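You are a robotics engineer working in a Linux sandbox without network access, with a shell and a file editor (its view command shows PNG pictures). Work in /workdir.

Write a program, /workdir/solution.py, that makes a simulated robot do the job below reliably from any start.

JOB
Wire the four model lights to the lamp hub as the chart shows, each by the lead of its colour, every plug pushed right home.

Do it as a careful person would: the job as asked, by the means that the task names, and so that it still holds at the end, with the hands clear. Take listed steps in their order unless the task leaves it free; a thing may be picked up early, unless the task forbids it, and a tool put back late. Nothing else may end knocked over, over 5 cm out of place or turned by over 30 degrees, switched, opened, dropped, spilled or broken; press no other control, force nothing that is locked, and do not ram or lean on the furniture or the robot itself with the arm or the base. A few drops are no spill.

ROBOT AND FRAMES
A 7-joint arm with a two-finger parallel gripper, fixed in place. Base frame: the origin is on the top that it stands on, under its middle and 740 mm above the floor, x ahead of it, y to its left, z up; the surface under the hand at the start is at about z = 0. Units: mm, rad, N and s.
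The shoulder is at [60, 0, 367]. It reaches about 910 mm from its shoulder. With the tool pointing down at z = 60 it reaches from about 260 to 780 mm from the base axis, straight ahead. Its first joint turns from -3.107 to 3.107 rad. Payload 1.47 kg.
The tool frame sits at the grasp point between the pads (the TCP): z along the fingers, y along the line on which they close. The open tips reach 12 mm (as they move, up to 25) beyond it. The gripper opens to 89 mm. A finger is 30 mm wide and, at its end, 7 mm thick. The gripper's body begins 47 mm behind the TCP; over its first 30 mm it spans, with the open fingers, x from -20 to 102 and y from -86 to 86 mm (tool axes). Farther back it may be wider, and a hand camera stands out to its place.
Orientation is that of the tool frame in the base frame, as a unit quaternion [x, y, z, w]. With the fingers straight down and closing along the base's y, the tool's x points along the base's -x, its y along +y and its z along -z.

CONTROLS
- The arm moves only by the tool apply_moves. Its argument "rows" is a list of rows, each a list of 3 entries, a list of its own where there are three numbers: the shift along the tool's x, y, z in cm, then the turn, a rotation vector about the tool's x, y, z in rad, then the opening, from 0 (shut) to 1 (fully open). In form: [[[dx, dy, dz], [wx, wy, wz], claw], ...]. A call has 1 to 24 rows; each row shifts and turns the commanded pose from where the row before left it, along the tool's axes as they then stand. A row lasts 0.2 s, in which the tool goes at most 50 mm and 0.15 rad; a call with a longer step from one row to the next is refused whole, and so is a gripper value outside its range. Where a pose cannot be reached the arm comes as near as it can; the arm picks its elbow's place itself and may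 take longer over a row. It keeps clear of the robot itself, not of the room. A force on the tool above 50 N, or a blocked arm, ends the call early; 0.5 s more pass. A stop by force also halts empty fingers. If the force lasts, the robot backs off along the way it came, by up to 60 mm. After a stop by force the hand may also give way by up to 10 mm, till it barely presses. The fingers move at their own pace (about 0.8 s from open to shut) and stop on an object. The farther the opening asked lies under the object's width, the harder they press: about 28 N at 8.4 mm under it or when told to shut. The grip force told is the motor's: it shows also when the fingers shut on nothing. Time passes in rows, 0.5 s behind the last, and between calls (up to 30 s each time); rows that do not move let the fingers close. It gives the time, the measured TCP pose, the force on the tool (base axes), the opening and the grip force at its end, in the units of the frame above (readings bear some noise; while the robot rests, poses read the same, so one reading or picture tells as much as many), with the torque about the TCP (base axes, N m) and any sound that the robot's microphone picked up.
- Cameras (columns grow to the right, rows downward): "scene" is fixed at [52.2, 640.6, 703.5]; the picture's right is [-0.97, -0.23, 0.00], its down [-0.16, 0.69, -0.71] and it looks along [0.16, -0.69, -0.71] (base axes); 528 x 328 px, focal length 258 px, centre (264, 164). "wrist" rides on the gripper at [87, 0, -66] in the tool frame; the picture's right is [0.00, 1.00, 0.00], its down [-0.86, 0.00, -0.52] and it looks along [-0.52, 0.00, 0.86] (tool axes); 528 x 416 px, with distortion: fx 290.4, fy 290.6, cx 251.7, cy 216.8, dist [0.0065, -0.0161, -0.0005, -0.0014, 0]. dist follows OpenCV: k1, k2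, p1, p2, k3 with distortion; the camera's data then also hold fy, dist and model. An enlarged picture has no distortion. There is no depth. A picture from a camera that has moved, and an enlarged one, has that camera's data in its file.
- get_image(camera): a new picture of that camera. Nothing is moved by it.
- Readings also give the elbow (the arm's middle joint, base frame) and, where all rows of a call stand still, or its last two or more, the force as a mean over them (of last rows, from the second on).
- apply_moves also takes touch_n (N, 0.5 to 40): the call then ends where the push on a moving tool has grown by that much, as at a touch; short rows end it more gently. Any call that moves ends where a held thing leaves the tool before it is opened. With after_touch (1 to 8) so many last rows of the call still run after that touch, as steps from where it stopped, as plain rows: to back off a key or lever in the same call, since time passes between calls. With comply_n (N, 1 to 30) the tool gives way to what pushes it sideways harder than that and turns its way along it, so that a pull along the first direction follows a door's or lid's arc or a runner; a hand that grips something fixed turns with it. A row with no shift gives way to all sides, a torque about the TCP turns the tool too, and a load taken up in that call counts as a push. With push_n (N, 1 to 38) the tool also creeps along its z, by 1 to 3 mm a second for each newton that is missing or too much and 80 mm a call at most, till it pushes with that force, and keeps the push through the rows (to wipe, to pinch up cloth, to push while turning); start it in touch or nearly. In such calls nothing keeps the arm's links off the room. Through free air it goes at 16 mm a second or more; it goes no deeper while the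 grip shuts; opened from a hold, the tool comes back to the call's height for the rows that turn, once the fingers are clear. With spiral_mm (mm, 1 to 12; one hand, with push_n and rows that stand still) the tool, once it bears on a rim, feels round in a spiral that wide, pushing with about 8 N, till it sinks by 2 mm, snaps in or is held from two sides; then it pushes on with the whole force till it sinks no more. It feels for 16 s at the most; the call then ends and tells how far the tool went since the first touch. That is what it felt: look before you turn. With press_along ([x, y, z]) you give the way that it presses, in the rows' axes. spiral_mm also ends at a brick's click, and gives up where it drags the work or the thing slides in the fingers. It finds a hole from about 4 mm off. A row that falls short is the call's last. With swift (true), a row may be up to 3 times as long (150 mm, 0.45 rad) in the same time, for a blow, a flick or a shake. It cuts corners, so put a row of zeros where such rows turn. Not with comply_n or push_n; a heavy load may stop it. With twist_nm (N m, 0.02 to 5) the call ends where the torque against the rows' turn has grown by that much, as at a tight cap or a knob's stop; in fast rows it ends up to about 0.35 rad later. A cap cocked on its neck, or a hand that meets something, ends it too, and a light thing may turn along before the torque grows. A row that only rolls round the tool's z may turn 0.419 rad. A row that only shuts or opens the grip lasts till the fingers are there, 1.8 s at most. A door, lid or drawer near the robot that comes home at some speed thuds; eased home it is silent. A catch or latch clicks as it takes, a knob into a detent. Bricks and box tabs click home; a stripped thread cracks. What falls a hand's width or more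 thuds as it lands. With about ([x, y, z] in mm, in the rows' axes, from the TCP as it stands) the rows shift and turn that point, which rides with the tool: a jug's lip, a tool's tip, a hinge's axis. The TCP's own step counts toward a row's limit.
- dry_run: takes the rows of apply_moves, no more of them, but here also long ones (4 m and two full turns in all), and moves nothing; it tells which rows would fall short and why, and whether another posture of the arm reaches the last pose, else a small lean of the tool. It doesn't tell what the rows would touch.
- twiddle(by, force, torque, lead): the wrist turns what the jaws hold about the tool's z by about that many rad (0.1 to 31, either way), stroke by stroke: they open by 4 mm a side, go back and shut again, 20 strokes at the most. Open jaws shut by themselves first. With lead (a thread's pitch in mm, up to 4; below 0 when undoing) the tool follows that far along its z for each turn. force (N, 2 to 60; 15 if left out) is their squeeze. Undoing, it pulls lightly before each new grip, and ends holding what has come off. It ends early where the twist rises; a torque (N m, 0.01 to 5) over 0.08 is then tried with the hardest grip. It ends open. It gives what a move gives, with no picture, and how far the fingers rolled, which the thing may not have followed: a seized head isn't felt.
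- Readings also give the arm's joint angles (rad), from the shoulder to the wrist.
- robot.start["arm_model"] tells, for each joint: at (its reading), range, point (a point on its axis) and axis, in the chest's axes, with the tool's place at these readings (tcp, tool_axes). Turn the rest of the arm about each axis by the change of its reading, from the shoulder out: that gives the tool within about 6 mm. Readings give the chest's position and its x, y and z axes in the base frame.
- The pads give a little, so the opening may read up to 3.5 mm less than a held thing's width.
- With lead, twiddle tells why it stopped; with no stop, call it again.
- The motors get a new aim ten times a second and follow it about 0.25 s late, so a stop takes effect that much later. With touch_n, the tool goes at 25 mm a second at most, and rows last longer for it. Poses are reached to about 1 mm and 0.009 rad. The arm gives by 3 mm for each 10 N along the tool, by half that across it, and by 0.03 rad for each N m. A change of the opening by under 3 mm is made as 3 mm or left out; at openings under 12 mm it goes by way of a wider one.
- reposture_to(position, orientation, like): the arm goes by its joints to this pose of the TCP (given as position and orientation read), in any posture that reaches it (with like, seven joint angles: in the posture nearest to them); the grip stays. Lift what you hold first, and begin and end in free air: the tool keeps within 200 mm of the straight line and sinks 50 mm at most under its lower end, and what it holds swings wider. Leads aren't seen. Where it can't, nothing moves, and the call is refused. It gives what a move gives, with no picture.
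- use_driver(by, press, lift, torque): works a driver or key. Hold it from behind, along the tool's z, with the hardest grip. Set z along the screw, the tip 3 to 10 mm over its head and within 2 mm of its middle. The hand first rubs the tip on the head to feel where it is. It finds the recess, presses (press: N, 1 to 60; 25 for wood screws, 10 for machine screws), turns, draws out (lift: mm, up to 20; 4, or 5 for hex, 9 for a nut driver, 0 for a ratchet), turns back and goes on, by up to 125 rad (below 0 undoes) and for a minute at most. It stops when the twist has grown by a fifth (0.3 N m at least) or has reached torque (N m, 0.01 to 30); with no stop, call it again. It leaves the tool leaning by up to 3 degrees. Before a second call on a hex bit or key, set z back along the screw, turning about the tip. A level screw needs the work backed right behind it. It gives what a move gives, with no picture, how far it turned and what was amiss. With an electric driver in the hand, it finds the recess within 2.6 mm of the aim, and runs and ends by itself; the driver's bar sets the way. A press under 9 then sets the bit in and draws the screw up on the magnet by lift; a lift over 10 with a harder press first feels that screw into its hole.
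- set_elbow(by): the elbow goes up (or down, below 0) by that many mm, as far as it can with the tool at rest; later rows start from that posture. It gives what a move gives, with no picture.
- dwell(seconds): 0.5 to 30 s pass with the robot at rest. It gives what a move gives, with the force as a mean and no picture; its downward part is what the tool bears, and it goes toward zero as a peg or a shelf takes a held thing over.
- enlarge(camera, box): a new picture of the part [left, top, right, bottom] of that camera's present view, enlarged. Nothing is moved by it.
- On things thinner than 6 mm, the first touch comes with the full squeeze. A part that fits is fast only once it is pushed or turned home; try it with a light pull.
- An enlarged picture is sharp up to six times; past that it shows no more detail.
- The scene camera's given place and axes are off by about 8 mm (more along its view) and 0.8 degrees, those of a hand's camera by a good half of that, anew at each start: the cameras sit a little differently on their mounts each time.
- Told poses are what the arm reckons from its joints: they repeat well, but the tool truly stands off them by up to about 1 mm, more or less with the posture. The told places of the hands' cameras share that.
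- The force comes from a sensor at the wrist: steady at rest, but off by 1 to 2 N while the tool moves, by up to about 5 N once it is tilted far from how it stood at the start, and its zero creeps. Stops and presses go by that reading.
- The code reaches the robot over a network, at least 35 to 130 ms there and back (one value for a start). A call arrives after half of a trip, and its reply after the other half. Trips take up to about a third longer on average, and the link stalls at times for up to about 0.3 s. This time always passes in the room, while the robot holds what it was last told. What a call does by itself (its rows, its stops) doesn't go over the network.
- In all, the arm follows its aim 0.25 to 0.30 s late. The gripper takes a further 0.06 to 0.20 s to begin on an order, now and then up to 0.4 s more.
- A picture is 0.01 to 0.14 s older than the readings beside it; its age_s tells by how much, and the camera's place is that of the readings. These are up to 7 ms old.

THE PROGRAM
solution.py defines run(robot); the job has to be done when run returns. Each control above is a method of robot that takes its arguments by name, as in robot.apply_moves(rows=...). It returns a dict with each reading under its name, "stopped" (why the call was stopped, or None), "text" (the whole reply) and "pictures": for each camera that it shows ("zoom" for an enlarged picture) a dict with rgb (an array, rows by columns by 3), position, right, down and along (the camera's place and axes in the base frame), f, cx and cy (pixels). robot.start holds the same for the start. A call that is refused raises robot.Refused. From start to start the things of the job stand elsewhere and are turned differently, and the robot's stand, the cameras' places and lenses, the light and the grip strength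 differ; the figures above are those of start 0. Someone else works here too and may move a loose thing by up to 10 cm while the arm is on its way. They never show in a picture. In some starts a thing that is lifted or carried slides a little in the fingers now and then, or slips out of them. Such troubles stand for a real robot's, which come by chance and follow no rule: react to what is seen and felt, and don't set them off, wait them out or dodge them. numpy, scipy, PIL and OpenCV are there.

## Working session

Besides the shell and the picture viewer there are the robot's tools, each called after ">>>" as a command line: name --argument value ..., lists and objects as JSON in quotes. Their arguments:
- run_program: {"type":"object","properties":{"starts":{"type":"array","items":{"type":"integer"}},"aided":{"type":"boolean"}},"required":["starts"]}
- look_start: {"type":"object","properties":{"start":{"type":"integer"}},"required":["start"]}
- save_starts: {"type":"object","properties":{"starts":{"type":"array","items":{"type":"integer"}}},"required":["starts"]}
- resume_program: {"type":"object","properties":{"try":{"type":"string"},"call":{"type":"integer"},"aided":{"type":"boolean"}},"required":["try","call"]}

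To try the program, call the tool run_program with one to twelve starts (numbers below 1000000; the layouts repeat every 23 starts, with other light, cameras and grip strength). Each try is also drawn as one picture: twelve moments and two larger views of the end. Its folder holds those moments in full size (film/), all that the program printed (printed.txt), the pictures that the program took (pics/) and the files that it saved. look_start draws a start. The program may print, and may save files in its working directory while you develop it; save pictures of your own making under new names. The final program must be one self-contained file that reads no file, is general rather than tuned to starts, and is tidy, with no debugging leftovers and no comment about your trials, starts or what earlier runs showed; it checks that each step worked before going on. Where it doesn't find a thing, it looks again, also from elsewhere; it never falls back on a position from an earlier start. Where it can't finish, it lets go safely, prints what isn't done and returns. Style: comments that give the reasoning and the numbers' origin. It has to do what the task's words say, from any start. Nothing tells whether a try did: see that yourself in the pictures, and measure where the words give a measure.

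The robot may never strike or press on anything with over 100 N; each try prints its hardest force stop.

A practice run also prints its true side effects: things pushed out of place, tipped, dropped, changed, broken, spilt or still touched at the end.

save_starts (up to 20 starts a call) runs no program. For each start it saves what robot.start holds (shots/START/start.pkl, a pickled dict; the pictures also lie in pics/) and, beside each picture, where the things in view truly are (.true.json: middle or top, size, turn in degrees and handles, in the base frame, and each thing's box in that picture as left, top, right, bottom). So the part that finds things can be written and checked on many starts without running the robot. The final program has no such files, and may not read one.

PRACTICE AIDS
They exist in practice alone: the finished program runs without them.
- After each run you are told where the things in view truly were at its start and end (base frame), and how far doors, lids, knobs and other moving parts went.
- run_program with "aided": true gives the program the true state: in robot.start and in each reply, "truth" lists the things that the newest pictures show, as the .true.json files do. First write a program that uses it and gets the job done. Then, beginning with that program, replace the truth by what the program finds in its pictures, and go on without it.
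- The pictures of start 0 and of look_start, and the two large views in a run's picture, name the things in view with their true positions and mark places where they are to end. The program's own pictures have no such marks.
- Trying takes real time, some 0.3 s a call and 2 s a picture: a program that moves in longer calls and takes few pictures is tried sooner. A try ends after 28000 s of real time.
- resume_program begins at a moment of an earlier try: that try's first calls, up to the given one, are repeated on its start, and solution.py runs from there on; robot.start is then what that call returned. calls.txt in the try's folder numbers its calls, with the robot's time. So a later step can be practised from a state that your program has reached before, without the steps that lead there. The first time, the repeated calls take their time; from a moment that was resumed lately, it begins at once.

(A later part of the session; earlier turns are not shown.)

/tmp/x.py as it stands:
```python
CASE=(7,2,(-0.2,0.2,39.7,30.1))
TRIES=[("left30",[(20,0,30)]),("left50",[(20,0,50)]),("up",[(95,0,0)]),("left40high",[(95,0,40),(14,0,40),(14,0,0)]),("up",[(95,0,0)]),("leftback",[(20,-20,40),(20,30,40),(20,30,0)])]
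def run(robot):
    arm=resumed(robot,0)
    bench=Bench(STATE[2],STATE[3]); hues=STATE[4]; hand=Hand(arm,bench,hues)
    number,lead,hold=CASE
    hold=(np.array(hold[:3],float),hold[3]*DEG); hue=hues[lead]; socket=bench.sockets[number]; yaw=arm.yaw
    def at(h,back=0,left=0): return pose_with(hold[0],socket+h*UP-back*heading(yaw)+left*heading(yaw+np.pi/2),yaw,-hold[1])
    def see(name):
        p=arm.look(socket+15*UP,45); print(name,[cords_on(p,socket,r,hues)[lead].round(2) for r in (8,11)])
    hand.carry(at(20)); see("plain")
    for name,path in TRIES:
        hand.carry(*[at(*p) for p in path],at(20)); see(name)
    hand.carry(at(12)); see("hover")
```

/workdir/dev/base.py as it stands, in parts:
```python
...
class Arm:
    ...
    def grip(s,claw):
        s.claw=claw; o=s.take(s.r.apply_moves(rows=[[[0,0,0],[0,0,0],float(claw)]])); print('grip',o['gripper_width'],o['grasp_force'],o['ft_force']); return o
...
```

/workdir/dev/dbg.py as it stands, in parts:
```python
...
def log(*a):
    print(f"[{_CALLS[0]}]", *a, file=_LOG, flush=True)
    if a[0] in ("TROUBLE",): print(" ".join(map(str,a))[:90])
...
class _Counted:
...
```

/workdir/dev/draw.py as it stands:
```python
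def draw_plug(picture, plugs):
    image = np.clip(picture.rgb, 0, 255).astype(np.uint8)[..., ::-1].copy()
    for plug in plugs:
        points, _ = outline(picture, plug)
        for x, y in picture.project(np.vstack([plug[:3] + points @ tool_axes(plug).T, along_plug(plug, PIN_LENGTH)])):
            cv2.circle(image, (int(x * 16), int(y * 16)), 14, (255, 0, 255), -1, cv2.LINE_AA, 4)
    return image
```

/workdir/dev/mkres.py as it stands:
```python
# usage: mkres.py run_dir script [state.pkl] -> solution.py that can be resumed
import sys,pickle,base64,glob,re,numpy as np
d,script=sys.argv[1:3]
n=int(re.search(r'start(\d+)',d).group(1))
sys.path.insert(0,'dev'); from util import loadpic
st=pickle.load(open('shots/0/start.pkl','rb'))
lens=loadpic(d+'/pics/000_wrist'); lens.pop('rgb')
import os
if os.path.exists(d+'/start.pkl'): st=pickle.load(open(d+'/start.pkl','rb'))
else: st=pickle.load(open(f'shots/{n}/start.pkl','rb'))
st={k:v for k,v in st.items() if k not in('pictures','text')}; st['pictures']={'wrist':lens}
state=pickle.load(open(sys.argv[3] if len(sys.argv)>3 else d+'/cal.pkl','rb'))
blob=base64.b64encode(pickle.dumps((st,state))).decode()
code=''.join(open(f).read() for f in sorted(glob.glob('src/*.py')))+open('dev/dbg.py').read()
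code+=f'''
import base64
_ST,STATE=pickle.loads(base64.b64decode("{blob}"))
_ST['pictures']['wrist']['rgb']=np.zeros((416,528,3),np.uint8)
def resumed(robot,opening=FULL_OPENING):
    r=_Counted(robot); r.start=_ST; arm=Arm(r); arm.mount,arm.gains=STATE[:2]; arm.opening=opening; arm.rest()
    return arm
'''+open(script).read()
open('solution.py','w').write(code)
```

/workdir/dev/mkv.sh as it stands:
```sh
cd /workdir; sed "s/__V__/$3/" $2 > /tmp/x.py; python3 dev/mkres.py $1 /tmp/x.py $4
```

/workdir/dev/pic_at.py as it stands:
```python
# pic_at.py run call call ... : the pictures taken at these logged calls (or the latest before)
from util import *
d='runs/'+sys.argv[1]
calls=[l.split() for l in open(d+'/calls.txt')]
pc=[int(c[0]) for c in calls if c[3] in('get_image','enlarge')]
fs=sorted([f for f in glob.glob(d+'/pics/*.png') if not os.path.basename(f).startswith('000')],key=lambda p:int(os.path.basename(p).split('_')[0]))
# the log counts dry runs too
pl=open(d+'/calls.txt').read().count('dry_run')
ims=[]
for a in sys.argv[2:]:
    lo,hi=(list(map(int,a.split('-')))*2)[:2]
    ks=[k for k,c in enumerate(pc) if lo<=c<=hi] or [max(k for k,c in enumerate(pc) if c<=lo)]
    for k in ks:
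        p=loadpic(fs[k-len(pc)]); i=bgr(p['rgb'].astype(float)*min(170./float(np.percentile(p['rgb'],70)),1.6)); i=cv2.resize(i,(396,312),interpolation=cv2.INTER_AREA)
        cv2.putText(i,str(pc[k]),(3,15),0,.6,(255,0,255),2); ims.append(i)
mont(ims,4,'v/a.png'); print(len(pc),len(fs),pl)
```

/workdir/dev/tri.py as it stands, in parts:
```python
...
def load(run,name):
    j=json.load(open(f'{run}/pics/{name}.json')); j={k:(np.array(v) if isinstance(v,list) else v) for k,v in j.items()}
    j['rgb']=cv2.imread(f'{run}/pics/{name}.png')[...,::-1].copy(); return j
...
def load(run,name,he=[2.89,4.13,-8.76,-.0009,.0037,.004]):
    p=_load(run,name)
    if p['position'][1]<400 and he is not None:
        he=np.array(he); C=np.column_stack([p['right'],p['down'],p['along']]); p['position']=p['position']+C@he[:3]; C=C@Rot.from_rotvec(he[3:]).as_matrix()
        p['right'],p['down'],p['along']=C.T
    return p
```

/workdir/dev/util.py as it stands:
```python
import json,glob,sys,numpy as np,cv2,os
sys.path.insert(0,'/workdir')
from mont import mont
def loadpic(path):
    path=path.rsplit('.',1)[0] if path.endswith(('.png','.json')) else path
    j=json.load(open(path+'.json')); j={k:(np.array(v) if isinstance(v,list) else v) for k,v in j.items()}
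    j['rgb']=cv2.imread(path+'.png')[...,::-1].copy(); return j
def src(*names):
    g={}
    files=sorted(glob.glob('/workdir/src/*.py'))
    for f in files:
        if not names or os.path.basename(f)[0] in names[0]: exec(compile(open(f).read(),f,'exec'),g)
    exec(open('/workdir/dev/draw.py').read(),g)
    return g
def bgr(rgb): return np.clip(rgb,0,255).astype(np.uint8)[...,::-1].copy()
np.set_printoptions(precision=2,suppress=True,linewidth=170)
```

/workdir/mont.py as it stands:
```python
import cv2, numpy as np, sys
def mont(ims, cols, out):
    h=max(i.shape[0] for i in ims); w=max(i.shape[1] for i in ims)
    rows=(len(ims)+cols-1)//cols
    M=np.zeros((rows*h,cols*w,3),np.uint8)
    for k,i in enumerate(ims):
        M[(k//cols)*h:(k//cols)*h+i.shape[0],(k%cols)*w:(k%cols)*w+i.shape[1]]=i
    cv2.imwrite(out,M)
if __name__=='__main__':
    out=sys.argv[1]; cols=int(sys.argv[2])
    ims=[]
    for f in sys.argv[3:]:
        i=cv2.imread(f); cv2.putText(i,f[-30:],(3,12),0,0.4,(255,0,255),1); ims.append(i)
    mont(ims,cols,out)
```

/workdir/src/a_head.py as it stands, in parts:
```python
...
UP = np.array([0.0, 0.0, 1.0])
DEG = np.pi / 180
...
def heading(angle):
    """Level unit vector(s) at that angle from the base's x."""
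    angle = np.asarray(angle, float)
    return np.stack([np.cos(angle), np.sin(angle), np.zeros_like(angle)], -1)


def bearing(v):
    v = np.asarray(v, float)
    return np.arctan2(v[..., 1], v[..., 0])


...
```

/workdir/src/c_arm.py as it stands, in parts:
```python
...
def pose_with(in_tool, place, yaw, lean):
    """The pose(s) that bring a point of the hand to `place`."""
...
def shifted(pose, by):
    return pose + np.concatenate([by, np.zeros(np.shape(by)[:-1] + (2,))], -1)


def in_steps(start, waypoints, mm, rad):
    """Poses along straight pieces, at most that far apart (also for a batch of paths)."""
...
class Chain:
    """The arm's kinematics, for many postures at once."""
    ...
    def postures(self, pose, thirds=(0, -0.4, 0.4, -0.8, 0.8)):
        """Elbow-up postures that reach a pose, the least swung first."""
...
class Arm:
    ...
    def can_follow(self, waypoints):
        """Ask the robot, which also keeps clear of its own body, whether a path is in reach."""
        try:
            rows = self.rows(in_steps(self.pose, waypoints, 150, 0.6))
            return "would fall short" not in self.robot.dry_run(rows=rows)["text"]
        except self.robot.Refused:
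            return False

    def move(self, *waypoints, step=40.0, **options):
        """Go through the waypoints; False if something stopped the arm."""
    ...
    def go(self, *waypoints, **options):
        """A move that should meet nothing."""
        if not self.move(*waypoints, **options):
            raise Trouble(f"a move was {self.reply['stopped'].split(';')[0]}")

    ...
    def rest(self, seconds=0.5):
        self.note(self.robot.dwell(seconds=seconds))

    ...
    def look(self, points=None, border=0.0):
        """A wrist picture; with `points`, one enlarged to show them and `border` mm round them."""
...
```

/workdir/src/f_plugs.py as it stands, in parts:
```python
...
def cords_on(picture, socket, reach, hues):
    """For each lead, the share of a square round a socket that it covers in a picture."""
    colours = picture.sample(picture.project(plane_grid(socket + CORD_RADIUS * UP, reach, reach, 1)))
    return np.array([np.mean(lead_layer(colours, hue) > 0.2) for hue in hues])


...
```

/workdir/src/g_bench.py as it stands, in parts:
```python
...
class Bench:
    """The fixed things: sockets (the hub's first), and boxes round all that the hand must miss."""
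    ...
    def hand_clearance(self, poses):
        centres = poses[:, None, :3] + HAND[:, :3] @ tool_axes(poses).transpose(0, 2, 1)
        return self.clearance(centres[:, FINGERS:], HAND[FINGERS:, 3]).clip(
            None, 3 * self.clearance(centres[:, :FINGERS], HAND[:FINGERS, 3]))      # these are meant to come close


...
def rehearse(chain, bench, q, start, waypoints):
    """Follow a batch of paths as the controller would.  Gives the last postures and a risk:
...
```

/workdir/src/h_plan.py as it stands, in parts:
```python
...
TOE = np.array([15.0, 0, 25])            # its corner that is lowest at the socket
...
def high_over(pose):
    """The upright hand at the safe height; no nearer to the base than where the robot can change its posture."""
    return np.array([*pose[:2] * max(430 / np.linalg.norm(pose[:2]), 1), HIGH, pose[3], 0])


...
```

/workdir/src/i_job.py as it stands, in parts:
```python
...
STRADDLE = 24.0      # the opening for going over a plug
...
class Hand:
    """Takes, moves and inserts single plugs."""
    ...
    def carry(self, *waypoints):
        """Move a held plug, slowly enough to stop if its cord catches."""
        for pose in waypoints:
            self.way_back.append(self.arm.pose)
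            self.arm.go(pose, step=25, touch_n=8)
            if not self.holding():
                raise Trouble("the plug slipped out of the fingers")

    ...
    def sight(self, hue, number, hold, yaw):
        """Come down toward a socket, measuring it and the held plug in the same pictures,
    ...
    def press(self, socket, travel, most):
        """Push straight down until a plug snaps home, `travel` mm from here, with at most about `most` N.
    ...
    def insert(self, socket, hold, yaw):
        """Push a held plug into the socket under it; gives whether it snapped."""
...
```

```bash
cd /workdir && python3 - <<'EOF'
s=open('dev/mkres.py').read()
s=s.replace("lens=loadpic(d+'/pics/000_wrist'); lens.pop('rgb')\n","").replace("; st['pictures']={'wrist':lens}","")
s=s.replace("_ST['pictures']['wrist']['rgb']=np.zeros((416,528,3),np.uint8)\n","")
s=s.replace("r=_Counted(robot); r.start=_ST;","r=_Counted(robot); r.start={{**_ST,**r.get_image(camera='wrist')}};")
open('dev/mkres.py','w').write(s)
EOF
cat > dev/x8.py <<'EOF'
def run(robot):
    arm=resumed(robot,0)
    bench=Bench(STATE[2],STATE[3]); hues=STATE[4]; hand=Hand(arm,bench,hues)
    number,lead,hold=CASE
    hold=(np.array(hold[:3],float),hold[3]*DEG); hue=hues[lead]; socket=bench.sockets[number]; yaw=arm.yaw
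    def at(h,angle=0,d=0): return pose_with(hold[0],socket+h*UP+d*heading(yaw+angle*DEG),yaw,-hold[1])
    def see(name):
        p=arm.look(socket+15*UP,45); print(name,[float(cords_on(p,socket,r,hues)[lead].round(2)) for r in (8,11)])
    hand.carry(at(20)); see("plain")
    print([(a,arm.can_follow([at(20,a,40)])) for a in range(0,360,30)])
    for path in TRIES:
        way=[at(*p) for p in path]+[at(20)]
        if arm.can_follow(way):
            try: hand.carry(*way)
            except Trouble as t: print(t)
            see(path)
        else: print(path,"no")
    hand.carry(at(12)); see("hover")
EOF
cat > /tmp/c1.py <<'EOF'
CASE=(7,2,(-0.2,0.2,39.7,30.1))
TRIES=[[(20,60,40)],[(20,30,60)],[(95,)],[(95,45,50),(14,45,50),(14,)],[(95,)],[(20,0,60),(20,50,60)],[(95,)],[(20,-90,15)],[(20,-30,40)],[(95,)],[(20,180,30)]]
EOF
cat /tmp/c1.py dev/x8.py > /tmp/x.py; python3 dev/mkres.py runs/036_start46 /tmp/x.py
```

```text
(no output)
```

>>> resume_program --try "036_start46" --call 728

```text
start 46: the program ran to its end; ended at 1344 s after 65 calls; force stops 0; side effects: green lead b is still touched; green lead is still touched; picture: runs/038_start46/film.png
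truly, at the start (base frame, mm): blue lead middle [315.0, -18.0, 2.0]; blue plug middle [449.0, -30.0, 7.0], turned 145.0 degrees; blue plug middle [429.0, -74.0, 7.0], turned 67.0 degrees; red lead middle [255.0, 64.0, 2.0]; red plug middle [387.0, 89.0, 7.0], turned 8.0 degrees; red plug middle [380.0, 41.0, 7.0], turned -99.0 degrees; yellow lead middle [683.0, -18.0, 3.0]; yellow plug middle [550.0, -43.0, 7.0], turned -162.0 degrees; yellow plug middle [575.0, -85.0, 7.0], turned 48.0 degrees; green lead middle [592.0, 18.0, 3.0]; green plug middle [474.0, 83.0, 7.0], turned -115.0 degrees; green plug middle [466.0, 36.0, 7.0], turned -71.0 degrees; wiring chart middle [401.0, -367.0, 133.0], turned -180.0 degrees
truly, at the end (base frame, mm): blue lead middle [613.0, -198.0, 62.0]; red lead middle [516.0, -204.0, 61.0]; yellow lead middle [377.0, -123.0, 57.0]; yellow plug middle [275.0, -155.0, 42.0], turned 16.0 degrees; green lead middle [298.0, -141.0, 64.0]; green plug middle [158.0, -156.0, 52.0], turned -60.0 degrees; pencil middle [-50.0, -280.0, 4.0], turned -160.0 degrees; wiring chart middle [401.0, -367.0, 133.0], turned -180.0 degrees; insulating tape middle [-100.0, -380.0, 10.0], turned -90.0 degrees
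plain [0.0, 0.0]
[(0, True), (30, True), (60, True), (90, False), (120, False), (150, False), (180, True), (210, True), (240, True), (270, True), (300, True), (330, True)]
[(20, 60, 40)] [0.0, 0.0]
[(20, 30, 60)] [0.0, 0.0]
[(95,)] [0.0, 0.0]
[(95, 45, 50), (14, 45, 50), (14,)] [0.0, 0.0]
[(95,)] [0.0, 0.0]
[(20, 0, 60), (20, 50, 60)] [0.0, 0.0]
[(95,)] [0.0, 0.0]
[(20, -90, 15)] [0.0, 0.0]
[(20, -30, 40)] [0.0, 0.0]
[(95,)] [0.0, 0.0]
[(20, 180, 30)] [0.0, 0.0]
hover [0.0, 0.0]
```

```bash
cd /workdir && python3 dev/pic_at.py 038_start46 0-1000; head -5 runs/038_start46/calls.txt; tail -3 runs/038_start46/calls.txt
```

```text
1 1.2 s apply_moves
2 7.0 s reposture_to
3 8.1 s dwell
4 8.1 s get_image
5 10.5 s reposture_to
791 1342.8 s enlarge
792 1344.0 s apply_moves
793 1344.0 s enlargeTraceback (most recent call last):
  File "/workdir/dev/pic_at.py", line 14, in <module>
    p=loadpic(fs[k-len(pc)]); i=bgr(p['rgb'].astype(float)*min(170./float(np.percentile(p['rgb'],70)),1.6)); i=cv2.resize(i,(396,312),interpolation=cv2.INTER_AREA)
              ~~^^^^^^^^^^^
IndexError: list index out of range
```

```bash
cd /workdir && python3 dev/pic_at.py 038_start46 730-1000; ls runs/038_start46/pics | wc -l
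```

```text
178 14 36
28
```

View /workdir/v/a.png

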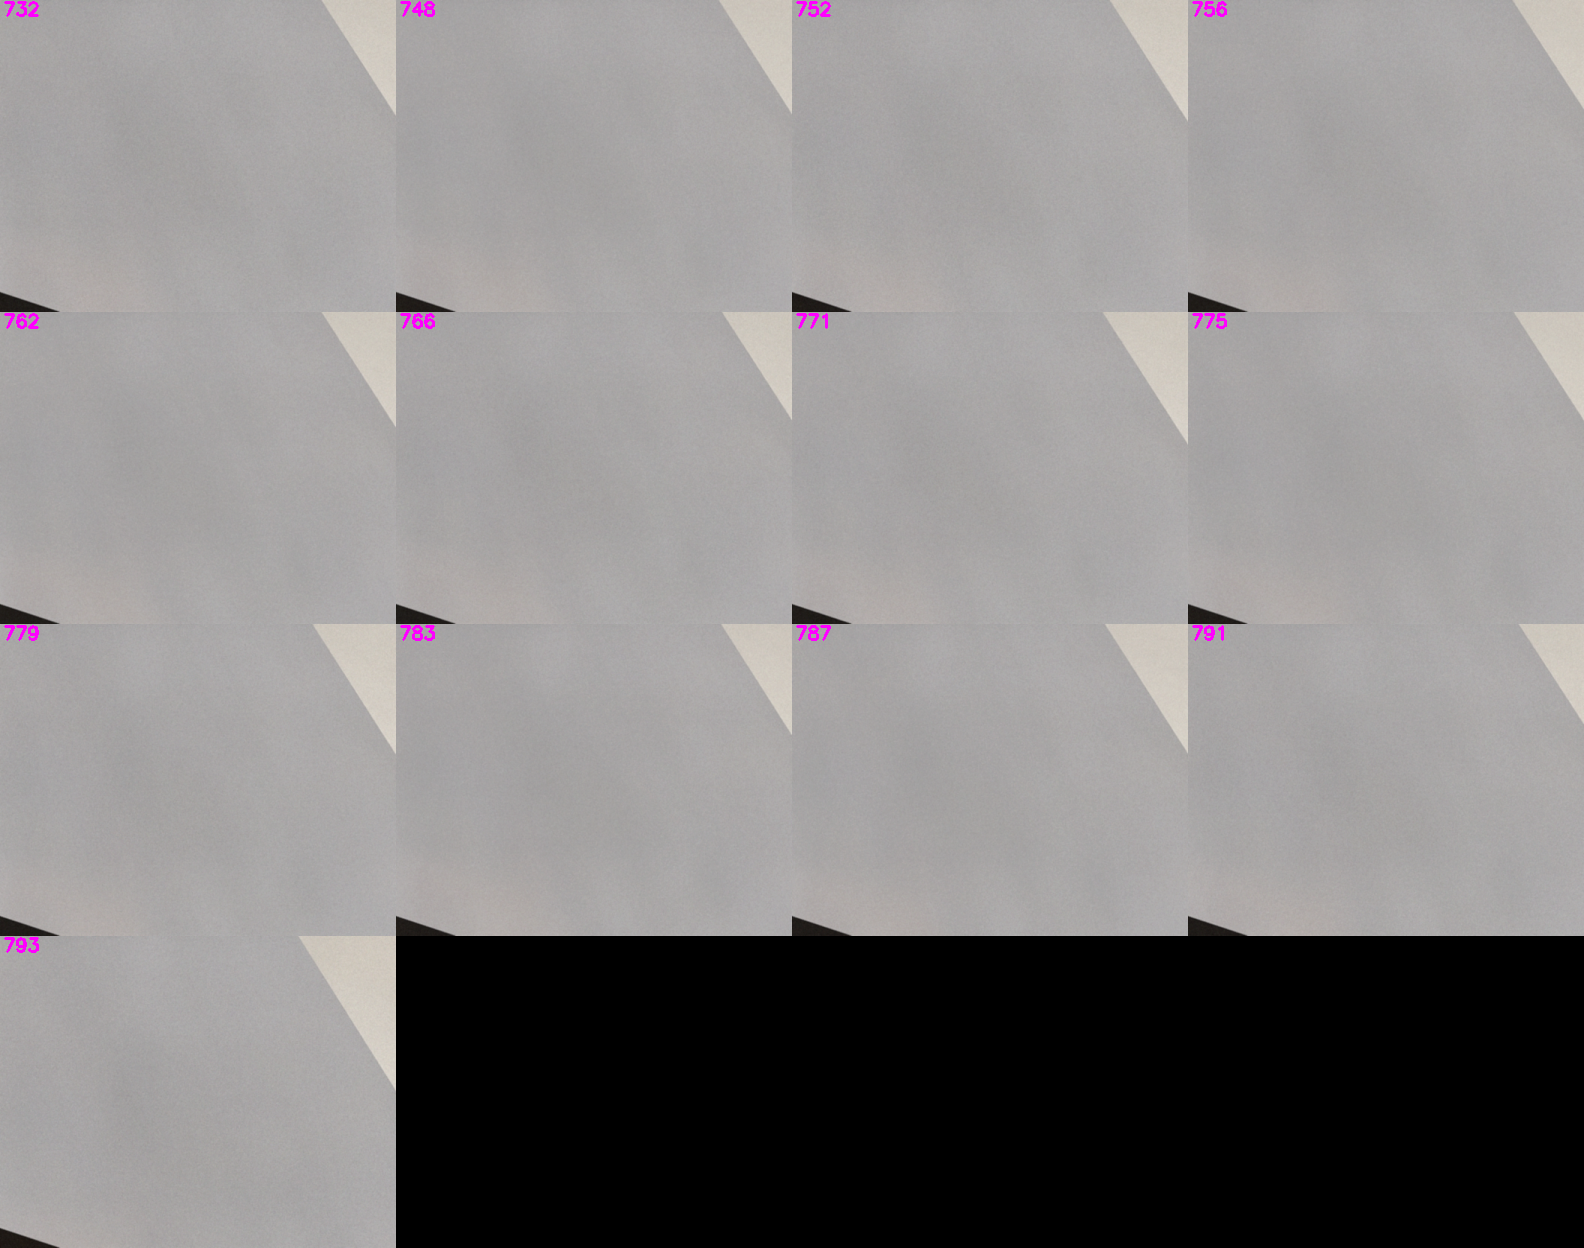

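```bash
cd /workdir && python3 - <<'EOF'
s=open('dev/mkres.py').read()
s=s.replace("r.start={{**_ST,**r.get_image(camera='wrist')}};","d=r.dwell(seconds=.5); r.start={{**_ST,**d,'pictures':r.get_image(camera='wrist')['pictures']}};")
open('dev/mkres.py','w').write(s)
EOF
python3 dev/mkres.py runs/036_start46 /tmp/x.py
```

```text
(no output)
```

>>> resume_program --try "036_start46" --call 728

```text
start 46: the program ran to its end; ended at 1345 s after 66 calls; force stops 0; side effects: green lead b is still touched; green lead is still touched; picture: runs/039_start46/film.png
truly, at the start (base frame, mm): blue lead middle [315.0, -18.0, 2.0]; blue plug middle [449.0, -30.0, 7.0], turned 145.0 degrees; blue plug middle [429.0, -74.0, 7.0], turned 67.0 degrees; red lead middle [255.0, 64.0, 2.0]; red plug middle [387.0, 89.0, 7.0], turned 8.0 degrees; red plug middle [380.0, 41.0, 7.0], turned -99.0 degrees; yellow lead middle [683.0, -18.0, 3.0]; yellow plug middle [550.0, -43.0, 7.0], turned -162.0 degrees; yellow plug middle [575.0, -85.0, 7.0], turned 48.0 degrees; green lead middle [592.0, 18.0, 3.0]; green plug middle [474.0, 83.0, 7.0], turned -115.0 degrees; green plug middle [466.0, 36.0, 7.0], turned -71.0 degrees; wiring chart middle [401.0, -367.0, 133.0], turned -180.0 degrees
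truly, at the end (base frame, mm): blue lead middle [613.0, -198.0, 62.0]; red lead middle [516.0, -204.0, 61.0]; yellow lead middle [377.0, -123.0, 57.0]; yellow plug middle [275.0, -155.0, 42.0], turned 16.0 degrees; green lead middle [298.0, -141.0, 64.0]; green plug middle [158.0, -156.0, 53.0], turned -61.0 degrees; pencil middle [-50.0, -280.0, 4.0], turned -160.0 degrees; wiring chart middle [401.0, -367.0, 133.0], turned -180.0 degrees; insulating tape middle [-100.0, -380.0, 10.0], turned -90.0 degrees
plain [0.35, 0.25]
[(0, True), (30, True), (60, True), (90, False), (120, False), (150, False), (180, True), (210, True), (240, True), (270, True), (300, True), (330, True)]
[(20, 60, 40)] [0.25, 0.18]
[(20, 30, 60)] [0.26, 0.18]
[(95,)] [0.34, 0.23]
[(95, 45, 50), (14, 45, 50), (14,)] [0.25, 0.18]
[(95,)] [0.32, 0.23]
[(20, 0, 60), (20, 50, 60)] [0.26, 0.18]
[(95,)] [0.34, 0.23]
[(20, -90, 15)] [0.32, 0.22]
[(20, -30, 40)] [0.24, 0.18]
[(95,)] [0.36, 0.25]
[(20, 180, 30)] [0.28, 0.2]
hover [0.1, 0.17]
```

```bash
cd /workdir && python3 dev/pic_at.py 039_start46 731-1000
```

```text
178 14 36
```

View /workdir/v/a.png

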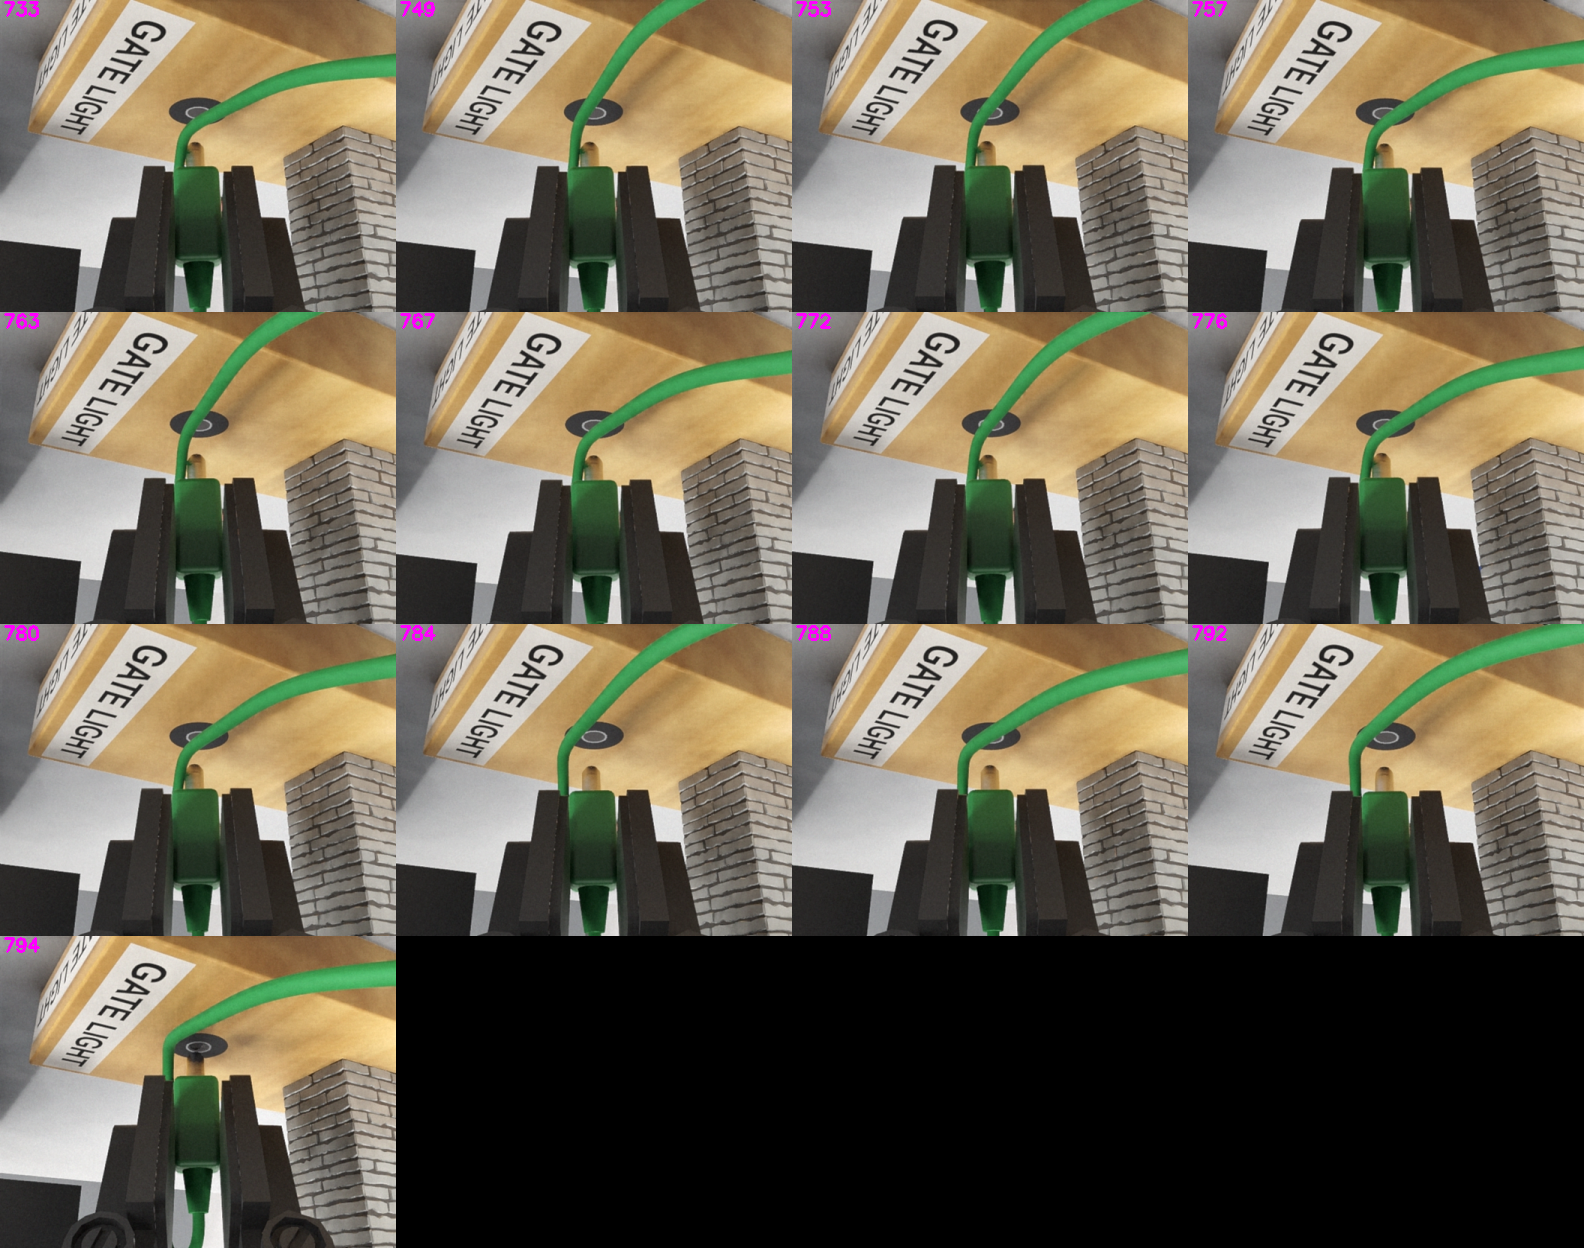

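```bash
cd /workdir && cat > dev/own.py <<'EOF'
import glob,re,sys,ast,numpy as np
rows=[]
for pat in sys.argv[1:]:
  for f in sorted(glob.glob(f'runs/{pat}_*/log.txt')):
    cur=None
    for l in open(f):
        w=l.split()
        if w[1]=='==': lead,num=int(w[2]),int(w[3]); cur=None
        if w[1]=='insert':
            a=list(map(float,re.search(r'\[([^\]]*)\]\s*$',l).group(1).split())); cur=dict(f=f[5:16],call=w[0],lead=lead,num=num,a=a,cov=[]); rows.append(cur)
        if w[1]=='sight' and cur: cur['cov'].append([0,0,0])
        if w[1]=='covers' and cur: cur['cov'][-1]=ast.literal_eval(l[l.index('[['):])[lead]
for tied in (0,1):
    print('tied',tied)
    rs=[r for r in rows if (r['num']>3)==tied and r['cov']]
    off=lambda r:(r['a'][1]-r['a'][2]+180)%360-180
    for lo in range(-180,180,20):
        b=[r for r in rs if lo<=off(r)<lo+20]
        if b: print(lo,len(b),[(r['f'][-2:],r['num'],int(r['a'][1]-r['a'][0]),[c[2] for c in r['cov']]) for r in b if r['cov'][0][2]>0.04])
EOF
python3 dev/own.py 028 031 036
```

```text
tied 0
-100 1 []
-80 1 []
-60 41 [('33', 3, 74, [0.37, 0]), ('33', 3, 73, [0.36, 0]), ('40', 3, 30, [0.17, 0]), ('42', 3, 30, [0.23, 0.22, 0]), ('43', 3, 31, [0.3, 0.24]), ('45', 3, 40, [0.07])]
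-40 11 [('45', 2, -82, [0.23, 0.18, 0])]
-20 1 []
0 1 []
20 12 [('43', 2, -48, [0.12, 0])]
40 21 [('46', 1, 78, [0.07])]
80 1 [('29', 3, 10, [0.39, 0.18, 0.43])]
tied 1
-120 3 []
-100 15 [('33', 5, 19, [0.07]), ('33', 5, 17, [0.06]), ('35', 5, 41, [0.08]), ('36', 5, 20, [0.07]), ('37', 5, -19, [0.08]), ('38', 5, -16, [0.09]), ('41', 5, -5, [0.07]), ('45', 5, -3, [0.06]), ('46', 5, -8, [0.08])]
-80 15 [('39', 5, 59, [0.05]), ('40', 5, -36, [0.06]), ('43', 5, 55, [0.08])]
-60 3 []
-40 6 []
0 1 []
20 10 [('46', 7, -99, [0.25]), ('46', 7, -99, [0.34])]
40 3 []
60 10 []
80 19 []
100 1 []
```

```bash
cd /workdir && cat > dev/x9.py <<'EOF'
def run(robot):
    arm=resumed(robot,0)
    bench=Bench(STATE[2],STATE[3]); hues=STATE[4]; hand=Hand(arm,bench,hues)
    number,lead,hold=CASE
    hold=(np.array(hold[:3],float),hold[3]*DEG); hue=hues[lead]; socket=bench.sockets[number]; yaw=arm.yaw
    def at(h,turn=0): return pose_with(hold[0],socket+h*UP,yaw+turn*DEG,-hold[1])
    def see(name):
        p=arm.look(socket+15*UP,45); print(name,[float(cords_on(p,socket,r,hues)[lead].round(2)) for r in (8,11)])
    ok=[a for a in range(-90,91,10) if arm.can_follow([at(95,a),at(0,a)])]
    print(np.degrees(yaw),ok, bench.hand_clearance(np.array([at(0,a) for a in ok])).round())
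    ok=[a for a in ok if bench.hand_clearance(at(15,a)[None])[0]>3]
    for a in (max(ok),max(ok)-10):
        hand.carry(at(95,a),at(20,a)); see(a); hand.carry(at(95,a))
    hand.carry(at(95))
    s,hold,c=hand.sight(hue,number,hold,yaw)
    hover=pose_with(hold[0],s+11.5*UP,yaw,-hold[1]); arm.go(hover,step=8); arm.go(hover)
    print(hand.press(s,11.5,7))
    print((arm.tcp+arm.axes@hold[0]-s).round(1))
    see("half")
    arm.grip(STRADDLE); see("open")
    arm.move(shifted(arm.pose,-45*arm.axes[:,2]),step=15); see("away"); arm.rest(3); see("away")
    arm.move(shifted(arm.pose,-45*arm.axes[:,2]),step=15); arm.look(socket+25*UP,70)
EOF
echo "CASE=(7,2,(-0.2,0.2,39.7,30.1))" | cat - dev/x9.py > /tmp/x.py; python3 dev/mkres.py runs/036_start46 /tmp/x.py
```

```text
(no output)
```

>>> resume_program --try "036_start46" --call 728

```text
start 46: the program ran to its end; ended at 1309 s after 58 calls; force stops 0; side effects: none; picture: runs/040_start46/film.png
truly, at the start (base frame, mm): blue lead middle [315.0, -18.0, 2.0]; blue plug middle [449.0, -30.0, 7.0], turned 145.0 degrees; blue plug middle [429.0, -74.0, 7.0], turned 67.0 degrees; red lead middle [255.0, 64.0, 2.0]; red plug middle [387.0, 89.0, 7.0], turned 8.0 degrees; red plug middle [380.0, 41.0, 7.0], turned -99.0 degrees; yellow lead middle [683.0, -18.0, 3.0]; yellow plug middle [550.0, -43.0, 7.0], turned -162.0 degrees; yellow plug middle [575.0, -85.0, 7.0], turned 48.0 degrees; green lead middle [592.0, 18.0, 3.0]; green plug middle [474.0, 83.0, 7.0], turned -115.0 degrees; green plug middle [466.0, 36.0, 7.0], turned -71.0 degrees; wiring chart middle [401.0, -367.0, 133.0], turned -180.0 degrees
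truly, at the end (base frame, mm): blue lead middle [613.0, -198.0, 62.0]; red lead middle [516.0, -204.0, 61.0]; yellow lead middle [374.0, -122.0, 56.0]; yellow plug middle [275.0, -155.0, 42.0], turned 16.0 degrees; green lead middle [294.0, -143.0, 64.0]; green plug middle [160.0, -155.0, 47.0], turned -60.0 degrees; wiring chart middle [401.0, -367.0, 133.0], turned -180.0 degrees; pencil middle [-50.0, -280.0, 4.0], turned -160.0 degrees; insulating tape middle [-100.0, -380.0, 10.0], turned -90.0 degrees
29.914924831901356 [-90, -80, -70, -60, -50, -40, -30, -20, -10, 0, 10, 20] [-37. -30. -26. -19. -19. -15.  -9.   3.  14.   9.  -2. -13.]
0 [0.33, 0.23]
-10 [0.24, 0.17]
(True, False)
[ 0.6 -0.1  6.5]
half [0.35, 0.27]
open [0.3, 0.22]
away [0.38, 0.31]
away [0.39, 0.32]
```

```bash
cd /workdir && python3 dev/pic_at.py 040_start46 731-1000; cat runs/040_start46/log.txt
```

```text
175 11 32
[33] SLID 0.55 [-0.2  0.2 -0.4] 0.4 0.57
[33] held [-0.2  0.1 -0.4] 0.57 3.3
[35] SLID 0.48 [-0.1  0.4  0.3] 0.8 0.58
[35] held [-0.1  0.5  0.3] 0.58 4.0
[37] SLID 0.59 [-0.2 -0.1 -0.4] 0.5 0.61
[37] held [-0.2 -0.2 -0.4] 0.61 4.8
[37] sight [ 0.2 -0.3  0.5] 3
[37] covers [[0.0, 0.0, 0.01], [0.0, 0.0, 0.0], [0.0, 0.0, 0.35], [0.0, 0.0, 0.0]]
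[48] press 10.3:-0/0 9.0:4/1 7.4:6/3 7.3:9/2 7.3:4/3 6.9:10/3 6.9:0/3 6.8:7/3 6.8:9/3
```

View /workdir/v/a.png

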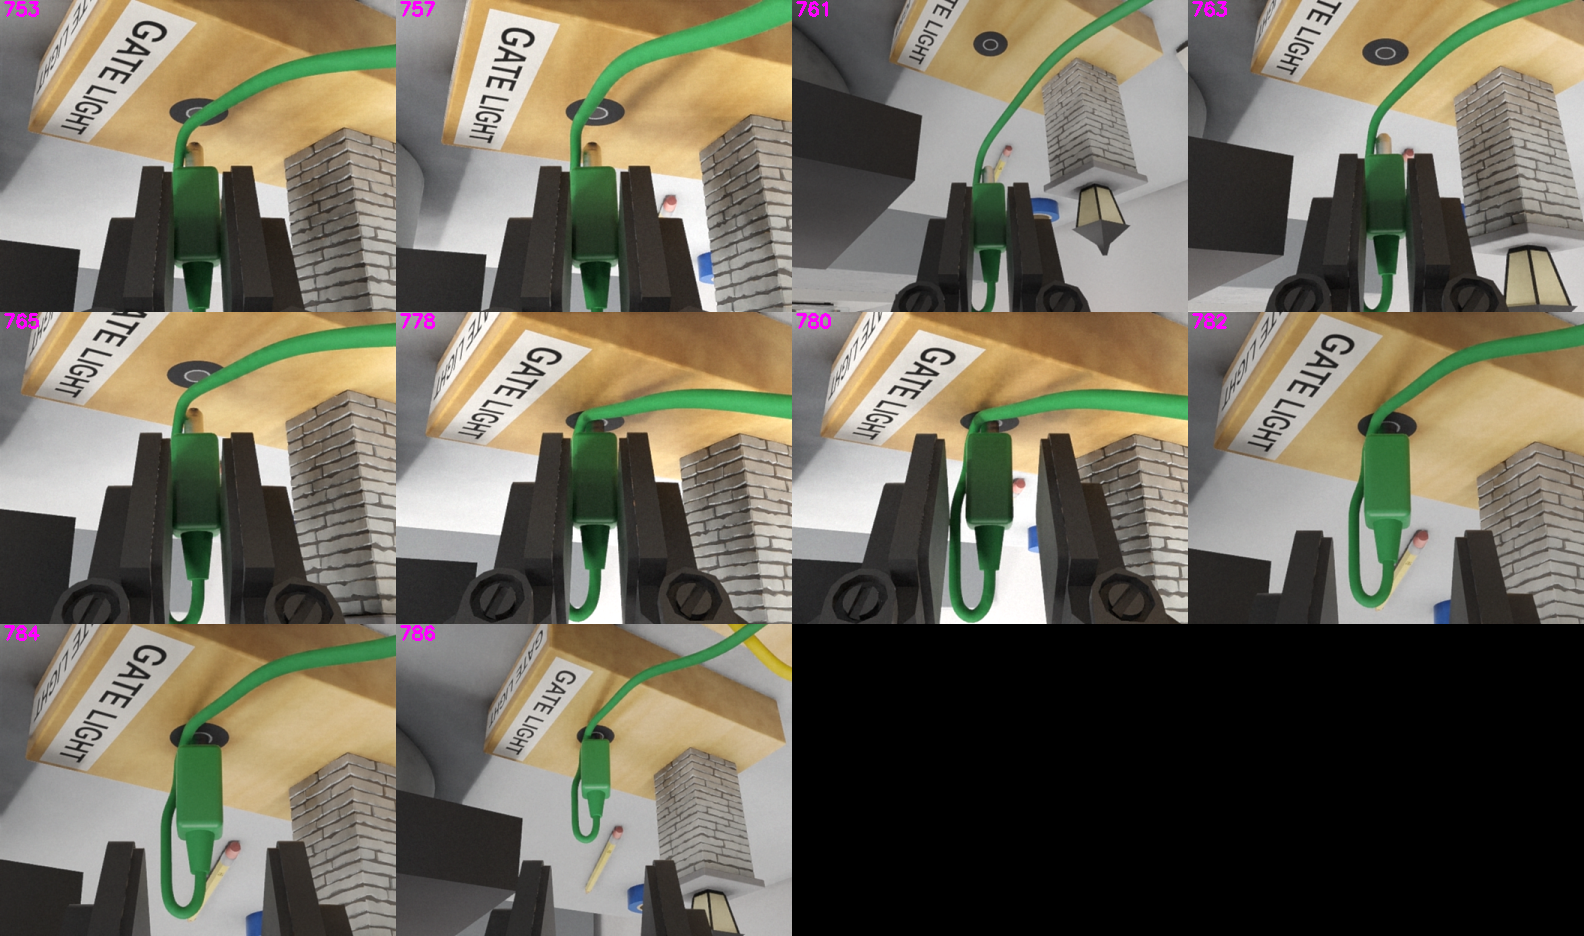

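```bash
cd /workdir && cat > dev/own.py <<'EOF'
import glob,re,sys,ast,pickle,numpy as np
rows=[]
W=lambda a:(a+180)%360-180
for pat in sys.argv[1:]:
  for f in sorted(glob.glob(f'runs/{pat}_*/log.txt')):
    cur=None; cal=pickle.load(open(f.replace('log.txt','cal.pkl'),'rb')); S=cal[2]; front=np.degrees(np.arctan2(cal[3][1],cal[3][0]))
    for l in open(f):
        w=l.split()
        if w[1]=='==': lead,num=int(w[2]),int(w[3]); cur=None
        if w[1]=='found': p=np.array(re.search(r'found \[([^\]]*)\]',l).group(1).split(),float)
        if w[1]=='insert':
            a=list(map(float,re.search(r'\[([^\]]*)\]\s*$',l).group(1).split())); d=p-S[num]
            cur=dict(f=f[5:16],call=w[0],lead=lead,num=num,a=a,cov=[],front=front,start=np.degrees(np.arctan2(d[1],d[0]))); rows.append(cur)
        if w[1]=='sight' and cur: cur['cov'].append([0,0,0])
        if w[1]=='covers' and cur: cur['cov'][-1]=ast.literal_eval(l[l.index('[['):])[lead]
rs=[r for r in rows if r['num']<4 and r['cov']]
print("run port | grasp-front yaw-front start-front other-front | yaw-start | covers")
out=[]
for r in rs:
    g,y,o=r['a']; F=r['front']
    out.append((W(y-(r['start']+F)/2),r['f'][-2:],r['num'],*[int(W(v-F)) for v in (g,y,r['start'],o)],[c[2] for c in r['cov']]))
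for o in sorted(out):
    if o[-1][0]>0.04: print(int(o[0]),*o[1:])
print(np.sort([int(o[0]) for o in out if o[-1][0]<=0.04]))
EOF
python3 dev/own.py 028 031 036
```

```text
run port | grasp-front yaw-front start-front other-front | yaw-start | covers
-48 45 2 41 -40 17 -4 [0.23, 0.18, 0]
-25 42 3 -79 -49 -47 5 [0.23, 0.22, 0]
-25 33 3 -134 -60 -70 -5 [0.37, 0]
-24 33 3 -132 -59 -70 -5 [0.36, 0]
-18 43 3 -60 -29 -21 20 [0.3, 0.24]
-15 45 3 -80 -40 -48 8 [0.07]
-4 40 3 -60 -30 -51 16 [0.17, 0]
3 43 2 58 10 14 -21 [0.12, 0]
4 29 3 -9 0 -8 -89 [0.39, 0.18, 0.43]
58 46 1 -38 39 -36 -5 [0.07]
[-80 -63 -58 -56 -56 -55 -52 -52 -51 -51 -51 -49 -47 -45 -42 -39 -39 -39
 -39 -31 -31 -30 -30 -30 -28 -27 -27 -27 -25 -24 -22 -20 -19 -18 -17 -16
 -14 -13 -11  -8  -8  -6  -6  -3  -2   3   3   4   7   7   7   8  10  10
  11  13  13  14  16  16  21  21  22  23  23  23  23  24  26  26  27  28
  28  28  29  31  33  33  35  36]
```

```bash
cd /workdir && cat > /tmp/t.py <<'EOF'
import sys,pickle; sys.path.insert(0,'dev')
from util import *
g=src(); globals().update(g); g['log']=print
st=pickle.load(open('runs/036_start40/start.pkl','rb')); S=pickle.load(open('runs/036_start40/state_581.pkl','rb'))
chain=Chain(st); bench=Bench(S[2],S[3]); bench.standing|=S[6]; socket=bench.sockets[2]
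print(bench.sockets[:,2],S[6])
for turn in np.array([0,30,-30])*DEG:
    first,last=(pose_with(TOE,socket+1.2*UP+r*bench.front,bearing(bench.front)+turn,0) for r in (75,-40))
    qs=chain.postures(high_over(first))
    print(turn,len(qs),rehearse(chain,bench,qs,high_over(first),[shifted(first,70*UP),first,last])[1],bench.hand_clearance(np.array(list(in_steps(first,[last],15,1)))))
EOF
python3 /tmp/t.py
```

```text
[28.55 28.55 28.55 28.55 28.55 28.55 28.55 28.55] {np.int64(0), np.int64(1), np.int64(3), np.int64(4), np.int64(5), np.int64(6)}
0.0 5 [1.09 1.09 1.09 1.09 1.09] [ 2.1   2.1   1.94 -0.59 -0.08  2.1   2.21 34.1 ]
0.5235987755982988 5 [2.42 2.42 2.42 2.42 2.42] [ 2.1   2.1   2.1  -7.76 -7.69 -1.27  2.1  11.37]
-0.5235987755982988 5 [2.51 2.51 2.51 2.51 2.51] [ 2.1   2.1   2.1  -8.2  -8.14 -1.3   2.1  11.37]
```

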